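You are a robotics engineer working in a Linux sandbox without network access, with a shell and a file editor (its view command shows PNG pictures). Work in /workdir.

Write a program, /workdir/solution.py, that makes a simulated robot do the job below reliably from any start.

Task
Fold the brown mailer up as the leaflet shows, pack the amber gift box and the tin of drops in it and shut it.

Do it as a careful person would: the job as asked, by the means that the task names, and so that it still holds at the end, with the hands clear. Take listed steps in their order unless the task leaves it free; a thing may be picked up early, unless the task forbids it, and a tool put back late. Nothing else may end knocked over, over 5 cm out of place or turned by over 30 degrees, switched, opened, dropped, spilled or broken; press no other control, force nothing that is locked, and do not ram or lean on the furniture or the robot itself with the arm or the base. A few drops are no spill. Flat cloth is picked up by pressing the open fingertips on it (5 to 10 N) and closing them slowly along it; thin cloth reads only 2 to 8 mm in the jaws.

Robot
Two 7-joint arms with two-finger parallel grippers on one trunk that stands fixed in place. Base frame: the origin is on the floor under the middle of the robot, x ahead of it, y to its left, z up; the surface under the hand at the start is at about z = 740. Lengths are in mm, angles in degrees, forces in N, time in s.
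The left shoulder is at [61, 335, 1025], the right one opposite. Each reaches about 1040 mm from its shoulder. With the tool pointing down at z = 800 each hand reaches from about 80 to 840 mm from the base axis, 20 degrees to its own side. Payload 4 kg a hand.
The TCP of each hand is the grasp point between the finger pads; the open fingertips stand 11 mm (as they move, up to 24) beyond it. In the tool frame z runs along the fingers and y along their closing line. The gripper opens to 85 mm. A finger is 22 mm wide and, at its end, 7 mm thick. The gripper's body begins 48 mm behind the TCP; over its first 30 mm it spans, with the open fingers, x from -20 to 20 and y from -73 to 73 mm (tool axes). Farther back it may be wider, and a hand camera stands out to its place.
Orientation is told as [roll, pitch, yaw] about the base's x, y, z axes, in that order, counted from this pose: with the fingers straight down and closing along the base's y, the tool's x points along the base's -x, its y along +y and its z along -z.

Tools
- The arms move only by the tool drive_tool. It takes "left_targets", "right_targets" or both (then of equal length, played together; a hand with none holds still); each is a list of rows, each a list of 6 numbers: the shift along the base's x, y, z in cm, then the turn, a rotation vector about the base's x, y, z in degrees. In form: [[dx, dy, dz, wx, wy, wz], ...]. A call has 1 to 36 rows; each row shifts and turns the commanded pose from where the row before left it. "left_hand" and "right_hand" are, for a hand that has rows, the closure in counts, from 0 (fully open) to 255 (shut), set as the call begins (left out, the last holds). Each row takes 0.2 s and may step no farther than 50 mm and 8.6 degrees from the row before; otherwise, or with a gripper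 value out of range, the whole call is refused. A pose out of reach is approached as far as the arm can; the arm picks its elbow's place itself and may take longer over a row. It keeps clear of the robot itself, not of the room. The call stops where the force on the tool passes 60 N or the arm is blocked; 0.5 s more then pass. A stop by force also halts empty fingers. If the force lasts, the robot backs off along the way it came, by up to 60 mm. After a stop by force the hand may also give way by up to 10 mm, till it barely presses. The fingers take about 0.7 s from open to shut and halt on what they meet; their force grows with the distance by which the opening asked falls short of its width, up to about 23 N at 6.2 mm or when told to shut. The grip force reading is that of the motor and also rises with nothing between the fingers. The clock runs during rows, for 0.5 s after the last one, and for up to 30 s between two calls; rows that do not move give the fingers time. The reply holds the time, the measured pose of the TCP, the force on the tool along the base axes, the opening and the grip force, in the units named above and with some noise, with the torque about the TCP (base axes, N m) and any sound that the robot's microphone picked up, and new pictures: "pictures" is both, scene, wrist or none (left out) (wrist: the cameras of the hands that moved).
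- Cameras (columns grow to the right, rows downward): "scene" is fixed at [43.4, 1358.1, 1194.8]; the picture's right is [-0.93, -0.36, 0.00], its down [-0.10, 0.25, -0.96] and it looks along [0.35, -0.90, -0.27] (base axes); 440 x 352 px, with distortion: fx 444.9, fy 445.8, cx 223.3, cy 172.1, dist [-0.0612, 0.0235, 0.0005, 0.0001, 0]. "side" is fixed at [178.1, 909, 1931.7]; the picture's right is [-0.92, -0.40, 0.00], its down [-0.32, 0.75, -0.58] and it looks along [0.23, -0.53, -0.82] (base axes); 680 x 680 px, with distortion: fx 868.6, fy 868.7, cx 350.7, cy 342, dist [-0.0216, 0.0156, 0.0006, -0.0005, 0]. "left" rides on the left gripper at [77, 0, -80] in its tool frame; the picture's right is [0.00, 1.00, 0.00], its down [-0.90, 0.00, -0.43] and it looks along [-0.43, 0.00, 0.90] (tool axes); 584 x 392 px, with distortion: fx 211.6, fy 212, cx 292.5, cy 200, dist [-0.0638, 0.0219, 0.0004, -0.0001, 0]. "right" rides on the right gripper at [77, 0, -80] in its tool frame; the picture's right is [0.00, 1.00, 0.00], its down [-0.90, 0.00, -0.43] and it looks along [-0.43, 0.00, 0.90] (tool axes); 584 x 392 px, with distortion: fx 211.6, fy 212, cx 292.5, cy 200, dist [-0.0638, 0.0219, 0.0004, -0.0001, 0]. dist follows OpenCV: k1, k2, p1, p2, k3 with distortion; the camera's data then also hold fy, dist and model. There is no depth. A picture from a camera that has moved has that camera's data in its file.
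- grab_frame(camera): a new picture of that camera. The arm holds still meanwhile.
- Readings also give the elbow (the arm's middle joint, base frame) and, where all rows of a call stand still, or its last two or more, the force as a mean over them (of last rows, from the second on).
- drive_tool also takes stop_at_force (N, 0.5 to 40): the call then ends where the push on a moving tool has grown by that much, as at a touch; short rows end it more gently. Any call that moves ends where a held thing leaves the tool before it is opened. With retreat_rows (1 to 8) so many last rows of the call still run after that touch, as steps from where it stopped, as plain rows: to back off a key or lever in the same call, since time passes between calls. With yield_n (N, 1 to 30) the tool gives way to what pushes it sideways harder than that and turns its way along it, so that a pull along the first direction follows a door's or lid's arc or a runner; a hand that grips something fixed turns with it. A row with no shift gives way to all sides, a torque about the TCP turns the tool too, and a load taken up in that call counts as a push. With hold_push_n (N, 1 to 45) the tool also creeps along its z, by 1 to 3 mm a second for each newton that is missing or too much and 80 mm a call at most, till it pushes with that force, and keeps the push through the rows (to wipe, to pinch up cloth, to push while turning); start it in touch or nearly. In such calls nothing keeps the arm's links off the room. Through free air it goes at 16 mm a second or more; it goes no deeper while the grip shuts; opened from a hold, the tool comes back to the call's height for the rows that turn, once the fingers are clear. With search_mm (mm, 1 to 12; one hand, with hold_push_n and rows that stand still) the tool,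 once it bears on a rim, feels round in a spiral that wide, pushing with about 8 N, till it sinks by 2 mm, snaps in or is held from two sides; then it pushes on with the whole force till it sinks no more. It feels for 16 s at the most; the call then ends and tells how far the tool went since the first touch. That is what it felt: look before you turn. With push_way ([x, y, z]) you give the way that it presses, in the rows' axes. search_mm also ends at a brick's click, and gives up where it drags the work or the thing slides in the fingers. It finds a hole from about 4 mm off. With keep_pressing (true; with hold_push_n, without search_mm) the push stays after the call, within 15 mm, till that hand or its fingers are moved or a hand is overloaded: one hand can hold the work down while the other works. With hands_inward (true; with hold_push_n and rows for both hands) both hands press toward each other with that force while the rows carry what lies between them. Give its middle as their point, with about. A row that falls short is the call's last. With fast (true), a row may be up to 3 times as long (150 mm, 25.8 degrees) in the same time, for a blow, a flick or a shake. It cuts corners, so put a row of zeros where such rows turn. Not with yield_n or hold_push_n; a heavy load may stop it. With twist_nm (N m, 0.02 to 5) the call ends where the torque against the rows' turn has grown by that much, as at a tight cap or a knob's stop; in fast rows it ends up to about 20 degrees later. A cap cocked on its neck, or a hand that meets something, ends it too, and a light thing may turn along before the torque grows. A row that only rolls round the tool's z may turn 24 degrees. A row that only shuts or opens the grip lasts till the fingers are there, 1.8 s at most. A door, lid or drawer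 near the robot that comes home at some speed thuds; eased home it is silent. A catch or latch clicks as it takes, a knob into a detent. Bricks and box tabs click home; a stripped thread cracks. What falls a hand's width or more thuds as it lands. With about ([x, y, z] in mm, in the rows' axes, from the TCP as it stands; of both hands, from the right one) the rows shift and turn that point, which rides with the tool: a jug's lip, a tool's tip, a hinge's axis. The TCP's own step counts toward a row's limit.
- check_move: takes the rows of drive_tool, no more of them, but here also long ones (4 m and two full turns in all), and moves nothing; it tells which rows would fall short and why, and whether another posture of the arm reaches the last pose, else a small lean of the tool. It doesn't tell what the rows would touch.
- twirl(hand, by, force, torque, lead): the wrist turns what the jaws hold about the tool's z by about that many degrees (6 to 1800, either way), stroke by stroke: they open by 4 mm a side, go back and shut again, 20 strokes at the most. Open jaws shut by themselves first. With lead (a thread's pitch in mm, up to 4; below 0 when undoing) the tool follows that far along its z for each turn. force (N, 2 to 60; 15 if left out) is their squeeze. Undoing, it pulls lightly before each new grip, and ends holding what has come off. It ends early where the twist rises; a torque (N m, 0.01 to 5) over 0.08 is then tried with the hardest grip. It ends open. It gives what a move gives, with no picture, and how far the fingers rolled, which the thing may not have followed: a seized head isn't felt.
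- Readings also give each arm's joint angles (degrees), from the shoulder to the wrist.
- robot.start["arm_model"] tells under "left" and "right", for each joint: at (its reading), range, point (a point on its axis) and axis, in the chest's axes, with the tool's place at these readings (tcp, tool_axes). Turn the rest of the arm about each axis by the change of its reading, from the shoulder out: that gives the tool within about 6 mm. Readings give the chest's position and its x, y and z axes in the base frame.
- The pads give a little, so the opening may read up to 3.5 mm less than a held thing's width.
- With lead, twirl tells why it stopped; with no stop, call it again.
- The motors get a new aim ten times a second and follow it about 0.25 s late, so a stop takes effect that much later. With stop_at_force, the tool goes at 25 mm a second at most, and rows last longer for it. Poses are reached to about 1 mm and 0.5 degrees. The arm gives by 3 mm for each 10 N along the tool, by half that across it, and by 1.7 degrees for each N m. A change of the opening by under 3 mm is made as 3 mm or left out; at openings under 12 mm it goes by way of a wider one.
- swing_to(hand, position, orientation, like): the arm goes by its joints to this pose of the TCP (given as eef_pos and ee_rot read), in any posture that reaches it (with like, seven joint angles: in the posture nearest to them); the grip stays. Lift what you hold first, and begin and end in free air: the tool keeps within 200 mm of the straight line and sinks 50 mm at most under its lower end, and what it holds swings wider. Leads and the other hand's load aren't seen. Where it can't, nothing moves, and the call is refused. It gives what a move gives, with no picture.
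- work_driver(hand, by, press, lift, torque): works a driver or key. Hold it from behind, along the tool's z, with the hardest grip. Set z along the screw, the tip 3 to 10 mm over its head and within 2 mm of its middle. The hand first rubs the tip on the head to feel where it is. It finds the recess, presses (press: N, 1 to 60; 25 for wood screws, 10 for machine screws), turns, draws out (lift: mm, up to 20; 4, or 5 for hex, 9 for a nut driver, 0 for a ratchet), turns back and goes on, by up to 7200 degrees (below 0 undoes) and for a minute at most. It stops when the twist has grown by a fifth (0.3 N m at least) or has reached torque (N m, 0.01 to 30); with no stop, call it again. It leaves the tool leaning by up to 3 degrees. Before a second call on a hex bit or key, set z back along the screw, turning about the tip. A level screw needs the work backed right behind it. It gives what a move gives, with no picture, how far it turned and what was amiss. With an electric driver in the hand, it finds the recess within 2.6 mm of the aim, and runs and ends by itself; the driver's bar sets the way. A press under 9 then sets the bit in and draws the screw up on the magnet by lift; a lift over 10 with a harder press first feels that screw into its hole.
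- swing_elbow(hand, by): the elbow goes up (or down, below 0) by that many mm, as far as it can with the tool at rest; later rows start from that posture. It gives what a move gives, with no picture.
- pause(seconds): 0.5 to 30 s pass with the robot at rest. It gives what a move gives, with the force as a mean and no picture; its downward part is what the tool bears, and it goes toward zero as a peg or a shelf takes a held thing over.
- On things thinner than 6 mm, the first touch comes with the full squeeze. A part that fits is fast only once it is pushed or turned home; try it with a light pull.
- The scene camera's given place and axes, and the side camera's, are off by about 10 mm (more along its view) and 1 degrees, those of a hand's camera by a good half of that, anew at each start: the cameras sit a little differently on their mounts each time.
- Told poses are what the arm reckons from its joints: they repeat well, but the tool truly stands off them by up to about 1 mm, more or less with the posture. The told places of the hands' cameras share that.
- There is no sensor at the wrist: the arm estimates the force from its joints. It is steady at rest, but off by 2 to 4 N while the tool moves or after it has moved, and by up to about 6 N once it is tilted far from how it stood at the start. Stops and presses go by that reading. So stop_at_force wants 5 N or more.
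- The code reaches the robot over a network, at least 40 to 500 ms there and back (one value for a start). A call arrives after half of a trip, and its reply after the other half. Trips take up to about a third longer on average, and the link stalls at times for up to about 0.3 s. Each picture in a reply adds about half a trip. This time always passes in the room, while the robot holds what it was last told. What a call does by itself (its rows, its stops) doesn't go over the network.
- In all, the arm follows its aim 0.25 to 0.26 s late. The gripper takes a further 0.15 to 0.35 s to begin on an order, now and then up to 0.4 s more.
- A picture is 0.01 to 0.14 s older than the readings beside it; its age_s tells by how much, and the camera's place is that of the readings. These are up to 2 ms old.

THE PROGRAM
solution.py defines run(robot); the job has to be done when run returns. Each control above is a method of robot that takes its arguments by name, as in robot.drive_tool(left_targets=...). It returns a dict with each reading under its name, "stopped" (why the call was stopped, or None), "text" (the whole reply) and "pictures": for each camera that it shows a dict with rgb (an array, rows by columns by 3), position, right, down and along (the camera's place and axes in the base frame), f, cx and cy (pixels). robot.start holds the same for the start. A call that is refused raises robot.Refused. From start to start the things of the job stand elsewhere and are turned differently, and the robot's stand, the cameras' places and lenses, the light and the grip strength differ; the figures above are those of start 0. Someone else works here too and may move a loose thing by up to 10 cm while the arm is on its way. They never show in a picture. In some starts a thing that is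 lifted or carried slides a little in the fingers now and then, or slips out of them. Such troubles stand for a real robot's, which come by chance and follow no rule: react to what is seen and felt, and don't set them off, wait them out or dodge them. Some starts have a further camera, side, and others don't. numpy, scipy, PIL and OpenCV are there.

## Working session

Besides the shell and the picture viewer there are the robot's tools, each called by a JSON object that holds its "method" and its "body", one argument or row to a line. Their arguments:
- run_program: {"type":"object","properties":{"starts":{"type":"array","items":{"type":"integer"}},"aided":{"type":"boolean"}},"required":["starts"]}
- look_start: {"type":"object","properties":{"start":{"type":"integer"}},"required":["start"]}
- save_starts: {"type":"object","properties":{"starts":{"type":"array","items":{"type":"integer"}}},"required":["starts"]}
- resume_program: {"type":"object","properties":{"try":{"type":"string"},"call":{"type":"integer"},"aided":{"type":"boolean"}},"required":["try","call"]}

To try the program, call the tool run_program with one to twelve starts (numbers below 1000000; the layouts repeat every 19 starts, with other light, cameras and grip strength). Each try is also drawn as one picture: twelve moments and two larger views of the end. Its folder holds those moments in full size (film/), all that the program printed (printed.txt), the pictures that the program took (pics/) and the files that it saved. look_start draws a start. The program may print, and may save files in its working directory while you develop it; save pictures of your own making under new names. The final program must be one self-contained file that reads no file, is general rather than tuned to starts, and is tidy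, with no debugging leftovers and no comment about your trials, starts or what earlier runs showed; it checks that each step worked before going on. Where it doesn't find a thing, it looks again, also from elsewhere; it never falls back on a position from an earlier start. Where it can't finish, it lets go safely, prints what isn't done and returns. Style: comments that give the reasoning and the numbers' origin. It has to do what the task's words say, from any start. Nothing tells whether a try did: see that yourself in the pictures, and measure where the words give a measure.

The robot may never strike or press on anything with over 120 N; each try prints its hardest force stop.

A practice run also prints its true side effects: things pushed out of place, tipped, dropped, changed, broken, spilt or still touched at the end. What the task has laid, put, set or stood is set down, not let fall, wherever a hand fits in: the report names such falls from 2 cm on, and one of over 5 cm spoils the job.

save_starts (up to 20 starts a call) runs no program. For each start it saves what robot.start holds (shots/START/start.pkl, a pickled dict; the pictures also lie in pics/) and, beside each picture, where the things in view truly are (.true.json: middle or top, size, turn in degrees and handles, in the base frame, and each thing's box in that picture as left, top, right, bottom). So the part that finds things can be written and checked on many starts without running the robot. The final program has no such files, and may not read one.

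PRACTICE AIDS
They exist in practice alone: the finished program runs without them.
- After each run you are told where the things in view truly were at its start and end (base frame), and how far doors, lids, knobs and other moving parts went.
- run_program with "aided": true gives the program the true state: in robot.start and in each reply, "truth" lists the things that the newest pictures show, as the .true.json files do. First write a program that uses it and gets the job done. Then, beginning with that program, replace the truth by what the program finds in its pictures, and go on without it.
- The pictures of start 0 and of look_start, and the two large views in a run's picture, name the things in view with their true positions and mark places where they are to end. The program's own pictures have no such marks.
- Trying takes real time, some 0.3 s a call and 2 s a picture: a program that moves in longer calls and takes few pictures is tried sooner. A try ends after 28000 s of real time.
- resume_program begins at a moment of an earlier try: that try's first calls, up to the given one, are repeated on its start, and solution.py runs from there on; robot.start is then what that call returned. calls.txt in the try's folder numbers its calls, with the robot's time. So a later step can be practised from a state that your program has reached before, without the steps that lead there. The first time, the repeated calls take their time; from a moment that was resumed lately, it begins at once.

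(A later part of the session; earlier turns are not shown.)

{"method": "run_program", "body": {
  "starts": [5,8,27],
  "aided": true
}}

```text
start 5: the program crashed; ended at 61 s after 44 calls; force stops 0; side effects: none; picture: runs/016_start5/film.png
truly, at the start (base frame, mm): brown mailer middle [431.0, -50.0, 741.0], turned -89.0 degrees; amber gift box middle [655.0, 203.0, 751.0], turned -127.0 degrees; brown mailer inside top [435.0, -50.0, 743.0], turned -89.0 degrees; tin of drops middle [607.0, -255.0, 750.0], turned -81.0 degrees; brown mailer left inner wall middle [427.0, 167.0, 741.0], turned to 0.0 degrees (shut 90.0, open 0.0); brown mailer right back ear middle [533.0, -183.0, 741.0], turned to 0.0 degrees (shut 90.0, open 0.0); brown mailer right inner wall middle [435.0, -266.0, 741.0], turned to 0.0 degrees (shut 90.0, open 0.0); brown mailer left wall top middle [427.0, 130.0, 741.0], turned to 0.0 degrees (shut 90.0, open 0.0); brown mailer left back ear middle [527.0, 87.0, 741.0], turned to 0.0 degrees (shut 90.0, open 0.0); brown mailer right wall top middle [434.0, -230.0, 741.0], turned to 0.0 degrees (shut 90.0, open 0.0); brown mailer left outer wall middle [428.0, 93.0, 741.0], turned to 0.0 degrees (shut 90.0, open 0.0); brown mailer right lid wing middle [634.0, -168.0, 741.0], turned to 0.0 degrees (shut 90.0, open 0.0); brown mailer right outer wall middle [434.0, -192.0, 741.0], turned to 0.0 degrees (shut 90.0, open 0.0); brown mailer left lid wing middle [629.0, 77.0, 741.0], turned to 0.0 degrees (shut 90.0, open 0.0); brown mailer left front ear middle [329.0, 83.0, 741.0], turned to -0.0 degrees (shut 90.0, open 0.0); brown mailer right front ear middle [334.0, -187.0, 741.0], turned to -0.0 degrees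 (shut 90.0, open 0.0)
truly, at the end (base frame, mm): brown mailer middle [398.0, -51.0, 742.0], turned -96.0 degrees; amber gift box middle [655.0, 203.0, 751.0], turned -127.0 degrees; brown mailer inside top [402.0, -52.0, 743.0], turned -96.0 degrees; tin of drops middle [607.0, -255.0, 750.0], turned -81.0 degrees; brown mailer left inner wall middle [422.0, 164.0, 742.0], turned to 0.0 degrees (shut 90.0, open 0.0); brown mailer left wall top middle [418.0, 127.0, 742.0], turned to -0.0 degrees (shut 90.0, open 0.0); brown mailer left back ear middle [508.0, 72.0, 756.0], turned to 0.0 degrees (shut 90.0, open 0.0); brown mailer left outer wall middle [414.0, 90.0, 742.0], turned to 0.0 degrees (shut 90.0, open 0.0); brown mailer left lid wing middle [596.0, 49.0, 803.0], turned to 0.6 degrees (shut 90.0, open 0.0); brown mailer left front ear middle [314.0, 94.0, 742.0], turned to 0.0 degrees (shut 90.0, open 0.0); brown mailer right lid wing middle [568.0, -194.0, 803.0], turned to 0.0 degrees (shut 90.0, open 0.0); brown mailer right back ear middle [478.0, -196.0, 756.0], turned to 0.0 degrees (shut 90.0, open 0.0); brown mailer right inner wall middle [373.0, -267.0, 742.0], turned to 0.3 degrees (shut 90.0, open 0.0); brown mailer right wall top middle [377.0, -230.0, 742.0], turned to -0.4 degrees (shut 90.0, open 0.0); brown mailer right outer wall middle [382.0, -193.0, 742.0], turned to 0.0 degrees (shut 90.0, open 0.0); brown mailer back wall middle [494.0, -62.0, 757.0], turned to 26.1 degrees (shut 90.0, open 0.0)
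truly, parts that move: brown mailer left inner wall turns from 90 (shut) to 0 (open) degrees: 0 at the start, 0 to 0.1 on the way, 0 at the end; brown mailer right back ear turns from 90 (shut) to 0 (open) degrees: 0 at the start, 0 to 0 on the way, 0 at the end; brown mailer right inner wall turns from 90 (shut) to 0 (open) degrees: 0 at the start, 0 to 0.4 on the way, 0.3 at the end; brown mailer left wall top turns from 90 (shut) to 0 (open) degrees: 0 at the start, 0 to 0 on the way, -0 at the end; brown mailer left back ear turns from 90 (shut) to 0 (open) degrees: 0 at the start, 0 to 0 on the way, 0 at the end; brown mailer right wall top turns from 90 (shut) to 0 (open) degrees: 0 at the start, -0.4 to 0 on the way, -0.4 at the end; brown mailer left outer wall turns from 90 (shut) to 0 (open) degrees: 0 at the start, 0 to 0 on the way, 0 at the end; brown mailer right lid wing turns from 90 (shut) to 0 (open) degrees: 0 at the start, 0 to 0 on the way, 0 at the end
Traceback (most recent call last):
  File "solution.py", line 114, in run
    b.go(right=[G(v,300),G(v,z)]); b.go(right=[G(v,z)]*5,rh=255); rd('pinch %.1f'%b.last['right_grip_width'])
    ~~~~^^^^^^^^^^^^^^^^^^^^^^^^^
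  File "solution.py", line 23, in go
    rows={h:s.rows(h,w,step,turn) for h,w in(('left',left),('right',right)) if w is not None}
            ~~~~~~^^^^^^^^^^^^^^^
  File "solution.py", line 19, in rows
    n=max(1,int(np.ceil(max(np.linalg.norm(q-p)/step,np.linalg.norm(w)/turn))))
            ~~~^^^^^^^^^^^^^^^^^^^^^^^^^^^^^^^^^^^^^^^^^^^^^^^^^^^^^^^^^^^^^^^
ValueError: cannot convert float NaN to integer

start 8: the program crashed; ended at 70 s after 48 calls; force stops 0; side effects: none; picture: runs/016_start8/film.png
truly, at the start (base frame, mm): brown mailer middle [412.0, 84.0, 741.0], turned -98.0 degrees; amber gift box middle [599.0, 293.0, 751.0], turned -24.0 degrees; brown mailer inside top [416.0, 83.0, 743.0], turned -98.0 degrees; tin of drops middle [470.0, -227.0, 750.0], turned 62.0 degrees; brown mailer left back ear middle [530.0, 203.0, 741.0], turned to 0.0 degrees (shut 90.0, open 0.0); brown mailer left outer wall middle [433.0, 225.0, 741.0], turned to 0.0 degrees (shut 90.0, open 0.0); brown mailer left wall top middle [438.0, 262.0, 741.0], turned to 0.0 degrees (shut 90.0, open 0.0); brown mailer right back ear middle [491.0, -64.0, 741.0], turned to 0.0 degrees (shut 90.0, open 0.0); brown mailer left inner wall middle [444.0, 298.0, 741.0], turned to 0.0 degrees (shut 90.0, open 0.0); brown mailer right lid wing middle [593.0, -66.0, 741.0], turned to 0.0 degrees (shut 90.0, open 0.0); brown mailer right wall top middle [386.0, -94.0, 741.0], turned to 0.0 degrees (shut 90.0, open 0.0); brown mailer right inner wall middle [381.0, -131.0, 741.0], turned to 0.0 degrees (shut 90.0, open 0.0); brown mailer left lid wing middle [628.0, 176.0, 741.0], turned to 0.0 degrees (shut 90.0, open 0.0); brown mailer right outer wall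 middle [392.0, -57.0, 741.0], turned to 0.0 degrees (shut 90.0, open 0.0); brown mailer left front ear middle [334.0, 232.0, 741.0], turned to -0.0 degrees (shut 90.0, open 0.0); brown mailer back wall middle [512.0, 69.0, 741.0], turned to -0.0 degrees (shut 90.0, open 0.0)
truly, at the end (base frame, mm): brown mailer middle [384.0, 88.0, 741.0], turned -96.0 degrees; amber gift box middle [599.0, 293.0, 751.0], turned -24.0 degrees; brown mailer inside top [388.0, 88.0, 743.0], turned -96.0 degrees; tin of drops middle [470.0, -227.0, 750.0], turned 62.0 degrees; brown mailer left lid wing middle [473.0, 202.0, 874.0], turned to 1.2 degrees (shut 90.0, open 0.0); brown mailer right lid wing middle [446.0, -42.0, 874.0], turned to 0.3 degrees (shut 90.0, open 0.0); brown mailer left inner wall middle [408.0, 303.0, 742.0], turned to 0.0 degrees (shut 90.0, open 0.0); brown mailer left back ear middle [472.0, 214.0, 773.0], turned to -1.1 degrees (shut 90.0, open 0.0); brown mailer left wall top middle [404.0, 267.0, 742.0], turned to -0.0 degrees (shut 90.0, open 0.0); brown mailer tuck flap middle [455.0, 80.0, 968.0], turned to 1.5 degrees (shut 90.0, open 0.0); brown mailer left outer wall middle [400.0, 230.0, 742.0], turned to 0.0 degrees (shut 90.0, open 0.0); brown mailer lid middle [460.0, 80.0, 873.0], turned to 14.0 degrees (shut 90.0, open 0.0); brown mailer left front ear middle [301.0, 233.0, 742.0], turned to 0.1 degrees (shut 90.0, open 0.0); brown mailer right back ear middle [442.0, -54.0, 773.0], turned to -1.1 degrees (shut 90.0, open 0.0); brown mailer right inner wall middle [360.0, -127.0, 742.0], turned to 0.4 degrees (shut 90.0, open 0.0); brown mailer right wall top middle [364.0, -91.0, 742.0], turned to -0.4 degrees (shut 90.0, open 0.0)
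truly, parts that move: brown mailer left back ear turns from 90 (shut) to 0 (open) degrees: 0 at the start, -1.2 to 0 on the way, -1.1 at the end; brown mailer left outer wall turns from 90 (shut) to 0 (open) degrees: 0 at the start, 0 to 0.2 on the way, 0 at the end; brown mailer left wall top turns from 90 (shut) to 0 (open) degrees: 0 at the start, -0.1 to 0 on the way, -0 at the end; brown mailer right back ear turns from 90 (shut) to 0 (open) degrees: 0 at the start, -6 to 0 on the way, -1.1 at the end; brown mailer left inner wall turns from 90 (shut) to 0 (open) degrees: 0 at the start, 0 to 0.1 on the way, 0 at the end; brown mailer right lid wing turns from 90 (shut) to 0 (open) degrees: 0 at the start, 0 to 0.3 on the way, 0.3 at the end; brown mailer right wall top turns from 90 (shut) to 0 (open) degrees: 0 at the start, -0.4 to 1 on the way, -0.4 at the end; brown mailer right inner wall turns from 90 (shut) to 0 (open) degrees: 0 at the start, 0 to 0.6 on the way, 0.4 at the end
Traceback (most recent call last):
  File "solution.py", line 114, in run
    b.go(right=[G(v,300),G(v,z)]); b.go(right=[G(v,z)]*5,rh=255); rd('pinch %.1f'%b.last['right_grip_width'])
    ~~~~^^^^^^^^^^^^^^^^^^^^^^^^^
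  File "solution.py", line 23, in go
    rows={h:s.rows(h,w,step,turn) for h,w in(('left',left),('right',right)) if w is not None}
            ~~~~~~^^^^^^^^^^^^^^^
  File "solution.py", line 19, in rows
    n=max(1,int(np.ceil(max(np.linalg.norm(q-p)/step,np.linalg.norm(w)/turn))))
            ~~~^^^^^^^^^^^^^^^^^^^^^^^^^^^^^^^^^^^^^^^^^^^^^^^^^^^^^^^^^^^^^^^
ValueError: cannot convert float NaN to integer

start 27: the program crashed; ended at 65 s after 44 calls; force stops 0; side effects: none; picture: runs/016_start27/film.png
truly, at the start (base frame, mm): brown mailer middle [412.0, 84.0, 741.0], turned -98.0 degrees; amber gift box middle [599.0, 294.0, 751.0], turned -24.0 degrees; brown mailer inside top [416.0, 83.0, 743.0], turned -98.0 degrees; tin of drops middle [470.0, -227.0, 750.0], turned 62.0 degrees; brown mailer left wall top middle [438.0, 262.0, 741.0], turned to 0.0 degrees (shut 90.0, open 0.0); brown mailer left outer wall middle [433.0, 225.0, 741.0], turned to 0.0 degrees (shut 90.0, open 0.0); brown mailer left back ear middle [530.0, 203.0, 741.0], turned to 0.0 degrees (shut 90.0, open 0.0); brown mailer left inner wall middle [443.0, 298.0, 741.0], turned to 0.0 degrees (shut 90.0, open 0.0); brown mailer right inner wall middle [381.0, -130.0, 741.0], turned to 0.0 degrees (shut 90.0, open 0.0); brown mailer right wall top middle [387.0, -94.0, 741.0], turned to 0.0 degrees (shut 90.0, open 0.0); brown mailer right back ear middle [491.0, -64.0, 741.0], turned to 0.0 degrees (shut 90.0, open 0.0); brown mailer left front ear middle [333.0, 232.0, 741.0], turned to -0.0 degrees (shut 90.0, open 0.0); brown mailer right outer wall middle [392.0, -57.0, 741.0], turned to 0.0 degrees (shut 90.0, open 0.0); brown mailer left lid wing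 middle [628.0, 176.0, 741.0], turned to 0.0 degrees (shut 90.0, open 0.0); brown mailer back wall middle [512.0, 69.0, 741.0], turned to -0.0 degrees (shut 90.0, open 0.0); brown mailer right lid wing middle [593.0, -66.0, 741.0], turned to 0.0 degrees (shut 90.0, open 0.0)
truly, at the end (base frame, mm): brown mailer middle [384.0, 88.0, 741.0], turned -97.0 degrees; amber gift box middle [599.0, 294.0, 751.0], turned -24.0 degrees; brown mailer inside top [388.0, 87.0, 743.0], turned -97.0 degrees; tin of drops middle [470.0, -227.0, 750.0], turned 62.0 degrees; brown mailer left lid wing middle [470.0, 201.0, 874.0], turned to 0.5 degrees (shut 90.0, open 0.0); brown mailer right lid wing middle [441.0, -43.0, 874.0], turned to -0.0 degrees (shut 90.0, open 0.0); brown mailer left inner wall middle [409.0, 303.0, 742.0], turned to 0.0 degrees (shut 90.0, open 0.0); brown mailer left back ear middle [472.0, 213.0, 774.0], turned to -1.1 degrees (shut 90.0, open 0.0); brown mailer left wall top middle [405.0, 266.0, 742.0], turned to -0.0 degrees (shut 90.0, open 0.0); brown mailer tuck flap middle [447.0, 80.0, 968.0], turned to 1.5 degrees (shut 90.0, open 0.0); brown mailer left outer wall middle [400.0, 229.0, 742.0], turned to 0.0 degrees (shut 90.0, open 0.0); brown mailer lid middle [456.0, 79.0, 873.0], turned to 14.9 degrees (shut 90.0, open 0.0); brown mailer left front ear middle [301.0, 233.0, 742.0], turned to 0.0 degrees (shut 90.0, open 0.0); brown mailer right back ear middle [440.0, -55.0, 774.0], turned to -1.1 degrees (shut 90.0, open 0.0); brown mailer right inner wall middle [358.0, -127.0, 742.0], turned to 0.4 degrees (shut 90.0, open 0.0); brown mailer right wall top middle [362.0, -91.0, 742.0], turned to -0.4 degrees (shut 90.0, open 0.0)
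truly, parts that move: brown mailer left wall top turns from 90 (shut) to 0 (open) degrees: 0 at the start, -0.1 to 0 on the way, -0 at the end; brown mailer left outer wall turns from 90 (shut) to 0 (open) degrees: 0 at the start, 0 to 0 on the way, 0 at the end; brown mailer left back ear turns from 90 (shut) to 0 (open) degrees: 0 at the start, -1.2 to 0 on the way, -1.1 at the end; brown mailer left inner wall turns from 90 (shut) to 0 (open) degrees: 0 at the start, 0 to 0.1 on the way, 0 at the end; brown mailer right inner wall turns from 90 (shut) to 0 (open) degrees: 0 at the start, 0 to 0.6 on the way, 0.4 at the end; brown mailer right wall top turns from 90 (shut) to 0 (open) degrees: 0 at the start, -0.5 to 1 on the way, -0.4 at the end; brown mailer right back ear turns from 90 (shut) to 0 (open) degrees: 0 at the start, -5.7 to 0 on the way, -1.1 at the end; brown mailer left front ear turns from 90 (shut) to 0 (open) degrees: -0 at the start, -0 to -0 on the way, 0 at the end
Traceback (most recent call last):
  File "solution.py", line 114, in run
    b.go(right=[G(v,300),G(v,z)]); b.go(right=[G(v,z)]*5,rh=255); rd('pinch %.1f'%b.last['right_grip_width'])
    ~~~~^^^^^^^^^^^^^^^^^^^^^^^^^
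  File "solution.py", line 23, in go
    rows={h:s.rows(h,w,step,turn) for h,w in(('left',left),('right',right)) if w is not None}
            ~~~~~~^^^^^^^^^^^^^^^
  File "solution.py", line 19, in rows
    n=max(1,int(np.ceil(max(np.linalg.norm(q-p)/step,np.linalg.norm(w)/turn))))
            ~~~^^^^^^^^^^^^^^^^^^^^^^^^^^^^^^^^^^^^^^^^^^^^^^^^^^^^^^^^^^^^^^^
ValueError: cannot convert float NaN to integer
```

```bash
cd /workdir; ./lg | cut -c1-150
```

```text
== /workdir/runs/016_start27
look [2] | 412,84,741 -98.0 0  | L 0.8,0.0,0.4 R -1.8,-0.1,0.3
touch [5] | 412,84,742 -98.0 0  | L -1.2,0.1,11.7 R -3.5,-0.4,11.0
turn -40 [7] | 387,89,742 -93.0 0  | L 5.0,-0.6,8.1 R -1.6,-0.6,6.8
[ 4.50429424 -1.31588827  3.7       ] [0.80429424 0.98411173 3.8       ]
up [8] | 387,88,742 -93.0 0  | L 0.4,-0.4,-0.5 R -2.7,0.8,-2.7
[386.57594355  88.31117166 740.        ] -93.01704771166276
down [12] | 387,88,741 -93.0 0  | L 0.6,0.2,2.3 R -5.7,-7.9,24.3
pre [13] | 387,88,741 -93.0 0  | L 9.3,1.7,-0.8 R -6.0,-7.9,24.8
[4.33681007 1.04483862 1.7       ] [-0.19230328  0.11337499 12.72445758]
lift [15] | 387,88,741 -93.0 0 B=3 lid=3 Lw=0.6 | L 0.1,-0.8,-0.4 R -5.8,-7.7,24.5
rel [16] | 387,88,741 -93.0 0 B=3 lid=3 Lw=0.6 | L -0.8,0.4,0.4 R -6.0,-7.8,24.6
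under [20] | 386,89,741 -96.0 0 B=5.5 lid=5 Lw=0.6 | L -1.0,0.3,0.2 R -4.4,-5.8,23.5
S15 [21] | 386,89,741 -96.0 0 B=9 lid=7 Lw=0.6 | L -1.2,0.6,-0.4 R -4.5,-5.9,23.8
S25 [22] | 386,89,741 -96.0 0 B=15.7 lid=11.5 Lw=0.6 | L 0.7,1.5,-0.6 R -4.4,-5.9,23.8
S35 [23] | 386,89,741 -97.0 0 B=22.8 lid=16.1 tuck=0.7 Lw=0.6 | L -0.5,1.0,-2.1 R -4.5,-6.1,24.1
S50 [24] | 386,89,741 -97.0 0 B=37.2 lid=17.2 tuck=1.4 Lw=0.6 | L 0.3,1.6,-0.3 R -4.2,-5.9,23.6
S65 [25] | 386,89,741 -97.0 0 B=52.4 lid=17.4 tuck=1.7 Lw=0.6 | L 1.1,0.7,0.2 R -4.2,-5.9,23.6
S80 [26] | 386,90,741 -97.0 0 B=68.1 lid=17 tuck=1.7 Lw=0.6 | L 1.2,-0.1,-1.0 R -4.3,-6.1,24.1
S70 [28] | 386,90,741 -97.0 0 B=60.3 lid=13.4 tuck=1.7 Lw=0.6 | L -0.3,0.4,1.3 R -4.6,-6.0,24.2
S55 [29] | 386,90,741 -97.0 0 B=47.2 lid=10.3 tuck=1.7 Lw=0.6 | L -0.6,1.6,0.5 R -4.6,-5.8,23.7
S40 [30] | 386,90,741 -97.0 0 B=34.2 lid=7.1 tuck=1.7 Lw=0.6 | L -1.0,0.7,0.0 R -4.4,-5.9,23.7
side hold [33] | 384,88,742 -97.0 0 B=33.6 lid=6.9 tuck=1.6 Lw=0.6 | L -0.6,0.4,0.1 R -8.4,-3.2,35.5
S55 [35] | 384,88,745 -97.0 2 B=45.9 lid=8.8 tuck=1.6 RFe=0.9 Ro=1.1 Lw=0.6 | L -0.4,-0.3,0.6 R -8.4,-3.3,35.8
S70 [36] | 384,88,748 -97.0 3 B=59.5 lid=11.6 tuck=1.6 RFe=1.6 Ro=1.8 Lw=0.6 | L 0.7,0.9,-0.2 R -8.2,-3.6,36.2
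S85 [37] | 384,88,750 -97.0 3 B=74.6 lid=14.3 tuck=1.6 RFe=1.5 RBe=-0.9 Ro=1.8 Rt=1 Ri=0.6 Lw=0.6 | L 0.6,1.5,-1.4 R -8.1,-3.7,36.4
S110 [38] | 384,88,742 -97.0 0 B=100.3 lid=13.9 tuck=1.6 RFe=1.3 RBe=-1.1 Lw=0.6 | L 0.6,0.2,0.5 R -8.1,-3.6,36.2
S135 [40] | 384,88,742 -97.0 0 lid=13.5 tuck=1.6 RFe=1.3 RBe=-1.1 Lw=0.6 | L 0.2,0.1,0.4 R -8.2,-3.4,36.0
S160 [42] | 384,88,742 -97.0 0 lid=29.6 tuck=2.9 RFe=1.3 RBe=-4.8 Lw=0.6 | L -1.3,-0.1,2.3 R -8.1,-3.4,35.7
S150 [43] | 384,88,742 -97.0 0 lid=20.1 tuck=2.5 RFe=1.3 RBe=-2.9 Lw=0.6 | L -0.6,0.7,-0.4 R -8.3,-3.4,36.0
S130 [45] | 384,88,742 -97.0 0 lid=16.5 tuck=2 RFe=1.3 LBe=-1.2 RBe=-1.2 Lw=0.6 | L -1.7,0.3,0.5 R -8.1,-3.3,35.8
S110 [46] | 384,88,742 -97.0 0 B=100 lid=14.6 tuck=1.8 RFe=1.3 LBe=-1.2 RBe=-1.2 Lw=0.6 | L -2.3,0.7,0.4 R -8.4,-3.2,36.1
S90 [48] | 384,88,742 -97.0 0 B=81.7 lid=12.4 tuck=1.6 RFe=1.3 LBe=-1.2 RBe=-1.2 Lw=0.6 | L -1.4,0.3,0.8 R -8.1,-3.0,35.3
S80 [49] | 384,88,742 -97.0 0 B=72 lid=11.4 tuck=1.5 RFe=1.3 LBe=-1.2 RBe=-1.2 Lw=0.6 | L -1.2,0.1,0.9 R -8.2,-3.2,35.7
S110 [50] | 384,88,742 -97.0 0 B=101.2 lid=12.8 tuck=1.5 RFe=1.3 LBe=-1.2 RBe=-1.2 Lw=0.6 | L -0.1,0.4,1.2 R -8.0,-3.4,35.8
S140 [52] | 384,88,742 -97.0 0 lid=16 tuck=1.5 RFe=1.3 RBe=-1.2 Lw=0.6 | L -0.1,0.4,-0.1 R -7.9,-3.5,36.1
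   FAR ['left hand out of reach, approached as far as the arm can: row 4 (row 4: joint 4 at its end (1 is at the shoulder); short by 25.0 mm and 0.0 d
S165 [54] | 384,88,742 -97.0 0 lid=29.3 tuck=1.6 RFe=1.3 RBe=-3.6 Lw=0.6 | L -1.2,-0.5,2.6 R -8.0,-3.3,35.6
   FAR ['left hand out of reach, approached as far as the arm can: row 1 (row 1: joint 4 at its end (1 is at the shoulder); short by 16.0 mm and 0.0 d
S178 [55] | 384,88,742 -97.0 0 lid=31.1 tuck=1.6 RFe=1.3 RBe=-5.2 Lw=0.6 | L 1.2,0.4,1.9 R -8.0,-3.3,35.8
   FAR ['left hand out of reach, approached as far as the arm can: row 1 (row 1: joint 4 at its end (1 is at the shoulder); short by 17.0 mm and 1.0 d
S165 [56] | 384,88,742 -97.0 0 lid=32.2 tuck=1.6 RFe=1.3 RBe=-5.7 Lw=0.6 | L -0.7,0.4,2.2 R -8.0,-3.2,35.7
S140 [58] | 384,88,742 -97.0 0 lid=20.4 tuck=1.6 RFe=1.3 RBe=-1.1 Lw=0.6 | L -1.3,0.9,0.1 R -8.1,-3.3,35.9
S115 [59] | 384,88,742 -97.0 0 B=102.7 lid=17.6 tuck=1.6 RFe=1.3 LBe=-1.1 RBe=-1.1 | L -1.0,0.1,1.5 R -8.0,-3.2,35.6
S100 [60] | 384,88,742 -97.0 0 B=89.4 lid=15.9 tuck=1.6 RFe=1.3 LBe=-1.1 RBe=-1.1 | L -2.1,0.4,0.6 R -8.0,-2.8,34.9
S88 [61] | 384,88,742 -97.0 0 B=80.1 lid=14.9 tuck=1.5 RFe=1.3 LBe=-1.1 RBe=-1.1 | L -1.7,1.0,1.5 R -8.0,-3.0,35.7
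free [65] | 384,88,741 -97.0 0 lid=14.9 tuck=1.5 LBe=-1.1 RBe=-1.1 | L 0.6,0.8,0.2 R -2.3,1.9,-1.7
== /workdir/runs/016_start5
look [2] | 431,-50,741 -89.0 0  | L 0.7,0.5,1.1 R -1.7,0.4,0.4
touch [5] | 431,-50,742 -89.0 0  | L -1.4,0.8,11.6 R -1.4,-0.9,7.7
turn -40 [7] | 400,-50,742 -90.0 0  | L 3.4,-0.5,8.7 R 3.1,0.9,7.8
[ 1.67826186 -0.41361415  3.7       ] [3.07826186 0.18638585 3.8       ]
up [8] | 399,-50,741 -90.0 0  | L -1.0,-0.8,-0.1 R -0.8,-0.7,0.7
[399.42857143 -50.28571429 740.        ] -89.82454900605063
down [11] | 399,-50,741 -90.0 0  | L 0.0,0.4,2.9 R -3.8,-5.0,26.7
pre [12] | 399,-50,741 -90.0 0  | L 8.5,0.3,-0.1 R -4.1,-5.4,27.4
[3.48119945 1.75525385 1.1       ] [-0.15198562 -0.62428787 12.72445758]
lift [14] | 399,-50,741 -90.0 0 B=28.4 lid=16.2 Lw=11.5 | L 6.3,2.0,1.5 R -3.9,-5.3,27.1
rel [16] | 399,-50,741 -90.0 0 B=4.6 Lw=0.6 | L 0.0,-0.6,1.0 R -3.9,-5.1,27.0
under [19] | 398,-50,741 -94.0 0 B=4.6 Lw=0.6 | L 1.9,5.5,0.8 R -4.7,-4.6,27.0
S15 [20] | 398,-50,741 -95.0 0 B=8.5 lid=1.4 Lw=0.6 | L -1.3,2.5,0.2 R -4.3,-4.2,27.0
S25 [21] | 398,-50,741 -95.0 0 B=16 lid=5 tuck=-1.5 Lw=0.6 | L -1.1,2.2,-0.5 R -4.2,-4.3,26.7
S35 [22] | 398,-51,741 -96.0 0 B=24.1 lid=9.3 tuck=-1.3 Lw=0.6 | L -0.6,1.7,-0.4 R -3.9,-3.8,26.6
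S50 [23] | 398,-51,741 -96.0 0 B=38.7 lid=12.6 tuck=-0.7 Lw=0.6 | L 0.5,2.3,-1.2 R -2.4,-4.0,26.5
S65 [24] | 399,-51,741 -97.0 0 B=56.6 lid=12.3 Lw=0.6 | L 0.0,-0.1,0.9 R -2.2,-3.8,26.7
S80 [25] | 399,-51,741 -97.0 0 B=73.4 lid=11.9 tuck=0.6 Lw=0.6 | L 0.3,-0.5,1.0 R -2.1,-3.7,26.8
S70 [26] | 399,-51,741 -97.0 0 B=64.3 lid=9.3 tuck=0.6 Lw=0.6 | L -1.3,-1.2,0.8 R -2.2,-3.6,26.4
S55 [27] | 399,-51,741 -97.0 0 B=49.5 lid=6.5 tuck=0.6 Lw=0.6 | L -1.8,0.1,0.9 R -2.5,-3.6,26.4
S40 [28] | 399,-51,741 -97.0 0 B=26.2 lid=2.1 tuck=0.6 Lw=0.6 | L -1.1,-0.2,1.6 R -2.3,-3.5,26.1
side hold [32] | 398,-51,742 -96.0 0 B=26.1 lid=2.1 tuck=0.6 Lw=0.6 | L -1.0,-0.2,1.0 R -5.2,-1.8,31.4
S55 [34] | 398,-51,742 -96.0 0 B=26.1 lid=2.1 tuck=0.6 Lw=0.6 | L -0.9,-1.3,0.9 R -5.1,-2.1,31.5
S70 [35] | 398,-51,742 -96.0 0 B=26.1 lid=2.1 tuck=0.6 Lw=0.6 | L 0.1,-1.3,1.4 R -4.9,-2.3,31.3
S85 [36] | 398,-51,742 -96.0 0 B=26.1 lid=2.1 tuck=0.6 Lw=0.6 | L -0.6,-1.5,1.0 R -4.9,-2.0,31.7
S110 [37] | 398,-51,742 -96.0 0 B=26.1 | L 0.3,-1.3,1.6 R -5.1,-2.1,31.9
S135 [38] | 398,-51,742 -96.0 0 B=26.1 | L -1.7,-1.4,1.4 R -4.9,-2.1,31.8
   FAR ['left hand out of reach, approached as far as the arm can: row 3 (row 3: joint 4 at its end (1 is at the shoulder); short by 11.0 mm and 0.0 d
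S160 [40] | 398,-51,742 -96.0 0 B=26.1 | L -0.8,-1.7,1.3 R -4.9,-2.0,31.6
   FAR ['left hand out of reach, approached as far as the arm can: row 1 (row 1: joint 4, 7 at its end (1 is at the shoulder); short by 9.0 mm and 0.0
S150 [41] | 398,-51,742 -96.0 0 B=26.1 | L 0.2,-1.0,2.2 R -5.0,-2.1,31.7
S130 [43] | 398,-51,742 -96.0 0 B=26.1 | L -1.6,0.0,1.2 R -5.2,-2.2,31.8
S110 [44] | 398,-51,742 -96.0 0 B=26.1 | L -0.9,-1.0,1.3 R -5.0,-1.8,31.7
S90 [46] | 398,-51,742 -96.0 0 B=26.1 lid=2.1 Lw=0.6 | L -0.8,-1.4,1.0 R -4.9,-2.2,31.4
S80 [47] | 398,-51,742 -96.0 0 B=26.1 lid=2.1 tuck=0.6 Lw=0.6 | L -1.5,0.0,1.6 R -5.1,-2.2,32.0
S110 [48] | 398,-51,742 -96.0 0 B=26.1 | L -0.5,-0.7,1.2 R -5.0,-2.3,32.4
S140 [50] | 398,-51,742 -96.0 0 B=26.1 | L -0.1,-1.4,0.9 R -5.0,-2.2,32.1
   FAR ['left hand out of reach, approached as far as the arm can: row 3 (row 3: joint 4 at its end (1 is at the shoulder); short by 25.0 mm and 0.0 d
S165 [51] | 398,-51,742 -96.0 0 B=26.1 | L -0.6,-1.4,1.3 R -5.0,-2.1,31.9
   FAR ['left hand out of reach, approached as far as the arm can: row 1 (row 1: joint 4, 7 at its end (1 is at the shoulder); short by 35.0 mm and 1.
S178 [52] | 398,-51,742 -96.0 0 B=26.1 | L -0.5,-2.3,1.6 R -5.0,-2.1,32.0
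   FAR ['left hand out of reach, approached as far as the arm can: row 1 (row 1: joint 4, 7 at its end (1 is at the shoulder); short by 35.0 mm and 1.
S165 [53] | 398,-51,742 -96.0 0 B=26.1 | L -1.7,-1.9,1.2 R -5.0,-1.9,32.0
   FAR ['left hand out of reach, approached as far as the arm can: row 1 (row 1: joint 4, 7 at its end (1 is at the shoulder); short by 20.0 mm and 1.
S140 [54] | 398,-51,742 -96.0 0 B=26.1 | L -1.0,-0.6,2.0 R -4.9,-1.9,32.1
S115 [55] | 398,-51,742 -96.0 0 B=26.1 | L -1.6,-0.4,1.9 R -5.1,-2.1,32.2
S100 [56] | 398,-51,742 -96.0 0 B=26.1 lid=2.1 Lw=0.6 | L -1.0,-1.8,1.0 R -5.1,-2.0,31.7
S88 [57] | 398,-51,742 -96.0 0 B=26.1 lid=2.1 Lw=0.6 | L -0.6,-1.1,1.0 R -5.2,-1.7,31.7
free [61] | 398,-51,742 -96.0 0 B=26.1 Lw=0.6 | L -0.5,0.0,1.4 R -0.4,-0.1,-1.4
== /workdir/runs/016_start8
look [2] | 412,84,741 -98.0 0  | L 2.1,0.8,0.6 R -0.6,-0.7,0.6
touch [5] | 412,84,742 -98.0 0  | L -0.3,0.7,12.3 R -2.0,-1.2,10.7
turn -40 [7] | 387,89,742 -93.0 0  | L 7.4,-1.3,10.7 R -0.7,0.5,10.4
[ 4.50429424 -1.41588827  3.7       ] [1.00429424 0.68411173 3.8       ]
up [8] | 386,88,742 -93.0 0  | L 1.4,-0.5,1.0 R -0.8,-0.2,-0.6
[386.32647751  88.44642262 740.        ] -92.94650696503092
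down [12] | 386,88,741 -93.0 0  | L 1.5,-0.7,4.9 R -4.4,-6.2,24.5
pre [12] | 386,88,741 -93.0 0  | L 9.8,1.3,0.7 R -4.6,-6.4,25.2
[4.33451226 1.59193004 1.        ] [-0.11208727 -0.62347771 12.62445758]
lift [15] | 386,89,741 -93.0 0 Lw=0.7 | L 1.3,0.5,0.8 R -4.3,-6.1,24.6
rel [17] | 386,89,741 -93.0 0 tuck=0.7 Lw=0.7 | L 1.4,-0.8,0.7 R -4.5,-6.2,24.8
pre [19] | 386,89,741 -93.0 0 tuck=0.7 Lw=0.6 | L 7.6,-0.3,2.0 R -4.3,-6.0,24.7
[4.53451226 1.29193004 1.2       ] [-1.20872691e-02 -5.23477713e-01  1.26244576e+01]
lift [21] | 386,89,741 -93.0 0 B=27.8 lid=18.3 tuck=0.7 Lw=11.8 | L 7.1,-0.6,1.1 R -4.5,-6.0,24.8
rel [23] | 386,89,741 -93.0 0 B=5.5 lid=3.3 tuck=0.7 Lw=1.2 | L -0.2,-0.6,0.6 R -4.6,-6.0,24.8
under [26] | 386,90,741 -95.0 0 B=6.8 lid=3.4 tuck=0.6 Lw=1.2 | L 6.2,4.0,0.9 R -4.3,-4.5,24.1
S15 [27] | 386,90,741 -96.0 0 B=10.7 lid=4.8 Lw=1.2 | L 3.4,3.1,0.0 R -3.3,-4.3,23.8
S25 [28] | 386,90,741 -96.0 0 B=18 lid=8.9 Lw=1.2 | L 3.6,-0.2,-1.7 R -2.9,-4.1,23.7
S35 [29] | 387,90,741 -96.0 0 B=25.4 lid=12.9 Lw=1.2 | L 3.5,-0.7,0.8 R -2.7,-4.0,23.7
S50 [30] | 387,90,741 -96.0 0 B=39.1 lid=15.1 tuck=1.4 Lw=1.2 | L 3.7,-1.1,0.6 R -2.6,-3.8,23.8
S65 [31] | 387,90,741 -96.0 0 B=54.2 lid=15.3 tuck=1.6 Lw=1.2 | L 4.8,-2.8,-0.4 R -2.6,-4.0,23.7
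S80 [32] | 387,90,741 -96.0 0 B=69.8 lid=14.9 tuck=1.6 Lw=1.2 | L 4.8,-0.3,1.3 R -2.6,-4.1,23.5
S70 [34] | 387,90,741 -96.0 0 B=61.7 lid=11.9 tuck=1.6 Lw=1.2 | L 3.7,0.4,2.5 R -2.6,-3.8,23.4
S55 [35] | 387,90,741 -96.0 0 B=48.8 lid=8.8 tuck=1.6 Lw=1.2 | L 1.6,-1.4,0.6 R -2.6,-3.7,23.4
S40 [36] | 387,90,741 -96.0 0 B=35.5 lid=6.1 tuck=1.6 Lw=1.2 | L 2.0,-0.5,2.2 R -2.6,-3.6,23.2
side hold [40] | 384,88,742 -96.0 0 B=34.7 lid=5.9 tuck=1.6 Lw=1.2 | L 3.8,-1.9,2.2 R -6.4,-3.3,32.4
S55 [41] | 384,88,745 -96.0 2 B=47 lid=7.7 tuck=1.6 RFe=1.3 Ro=1.4 Lw=1.2 | L 4.6,-0.6,1.6 R -5.5,-4.7,33.7
S70 [42] | 384,88,748 -96.0 3 B=60.8 lid=10.1 tuck=1.6 RFe=1.4 Ro=1.7 Rt=0.6 Lw=1.2 | L 4.6,-0.7,2.1 R -5.3,-5.0,34.2
S85 [43] | 384,88,750 -96.0 3 B=76.3 lid=12.3 tuck=1.6 RFe=1.5 RBe=-0.7 Ro=1.8 Rt=1 Ri=0.6 Lw=1.2 | L 5.9,-0.9,0.6 R -5.5,-5.2,34.6
S110 [45] | 384,88,742 -96.0 0 B=102.4 lid=11.3 tuck=1.6 RFe=1.3 RBe=-1.4 Lw=1.2 | L 5.8,-2.3,2.6 R -5.3,-5.0,33.9
S135 [46] | 384,88,742 -96.0 0 lid=11.3 tuck=1.6 RFe=1.3 RBe=-1.4 Lw=1.2 | L 4.1,-0.4,4.4 R -5.2,-4.8,33.8
   FAR ['left hand out of reach, approached as far as the arm can: row 4 (row 4: joint 4 at its end (1 is at the shoulder); short by 11.0 mm and 0.0 d
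S160 [48] | 384,88,742 -96.0 0 lid=27.3 tuck=1.8 RFe=1.3 RBe=-3 Lw=1.2 | L 4.9,-0.5,2.9 R -5.3,-4.6,33.4
S150 [48] | 384,88,742 -96.0 0 lid=19.6 tuck=1.8 RFe=1.3 RBe=-3.4 Lw=1.2 | L 4.5,-1.0,2.3 R -5.2,-4.7,33.2
S130 [50] | 384,88,742 -96.0 0 lid=15.3 tuck=1.8 RFe=1.3 LBe=-1.2 RBe=-1.2 Lw=1.2 | L 1.7,-2.4,2.4 R -5.2,-4.8,33.4
S110 [52] | 384,88,742 -96.0 0 B=101 lid=13.4 tuck=1.8 RFe=1.3 LBe=-1.2 RBe=-1.2 Lw=1.2 | L 3.0,0.0,1.5 R -5.3,-4.4,33.0
S90 [53] | 384,88,742 -96.0 0 B=82.6 lid=11.4 tuck=1.6 RFe=1.3 LBe=-1.2 RBe=-1.2 Lw=1.2 | L 2.2,0.1,2.1 R -5.4,-4.5,33.4
S80 [54] | 384,88,742 -96.0 0 B=72.7 lid=10.4 tuck=1.5 RFe=1.3 LBe=-1.2 RBe=-1.2 Lw=1.2 | L 2.3,-0.8,2.4 R -5.4,-4.3,33.4
S110 [55] | 384,88,742 -96.0 0 B=102.3 lid=11.8 tuck=1.5 RFe=1.3 LBe=-1.2 RBe=-1.2 Lw=1.2 | L 3.4,-1.4,2.8 R -5.1,-5.0,33.7
S140 [57] | 384,88,742 -96.0 0 lid=14.7 tuck=1.5 RFe=1.3 RBe=-1.2 Lw=1.2 | L 3.4,-1.1,1.6 R -5.2,-4.4,33.0
   FAR ['left hand out of reach, approached as far as the arm can: row 4 (row 4: joint 4 at its end (1 is at the shoulder); short by 25.0 mm and 0.0 d
S165 [59] | 384,88,742 -96.0 0 lid=28.6 tuck=2.7 RFe=1.3 RBe=-4.2 Lw=1.2 | L 3.3,-1.2,1.6 R -5.2,-4.6,33.5
   FAR ['left hand out of reach, approached as far as the arm can: row 1 (row 1: joint 4 at its end (1 is at the shoulder); short by 17.0 mm and 0.0 d
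S178 [60] | 384,88,742 -96.0 0 lid=30.7 tuck=2.7 RFe=1.3 RBe=-5.2 Lw=1.2 | L 3.3,-0.8,3.8 R -5.2,-4.9,33.2
   FAR ['left hand out of reach, approached as far as the arm can: row 1 (row 1: joint 4 at its end (1 is at the shoulder); short by 11.0 mm and 0.0 d
S165 [60] | 384,88,742 -96.0 0 lid=33.7 tuck=2.7 RFe=1.3 RBe=-6 Lw=1.2 | L 3.1,-1.6,4.6 R -5.3,-4.7,33.4
S140 [62] | 384,88,742 -96.0 0 lid=20 tuck=2.1 RFe=1.3 RBe=-1.1 Lw=1.2 | L 2.8,-2.0,2.4 R -5.2,-4.5,33.0
S115 [63] | 384,88,742 -96.0 0 B=103.3 lid=17.1 tuck=1.7 RFe=1.3 LBe=-1.1 RBe=-1.1 Lw=1.2 | L 2.9,0.2,0.8 R -5.2,-4.3,33.1
S100 [64] | 384,88,742 -96.0 0 B=89.7 lid=15.3 tuck=1.6 RFe=1.3 LBe=-1.1 RBe=-1.1 Lw=1.2 | L 2.6,-1.3,2.7 R -5.3,-4.5,33.1
S88 [66] | 384,88,742 -96.0 0 B=78.8 lid=14 tuck=1.5 RFe=1.3 LBe=-1.1 RBe=-1.1 Lw=1.2 | L 3.8,0.0,1.7 R -5.1,-4.8,33.4
free [70] | 384,88,741 -96.0 0 lid=14 tuck=1.5 LBe=-1.1 RBe=-1.1 Lw=1.2 | L 3.9,-2.4,1.5 R -0.9,-1.3,-0.3
```

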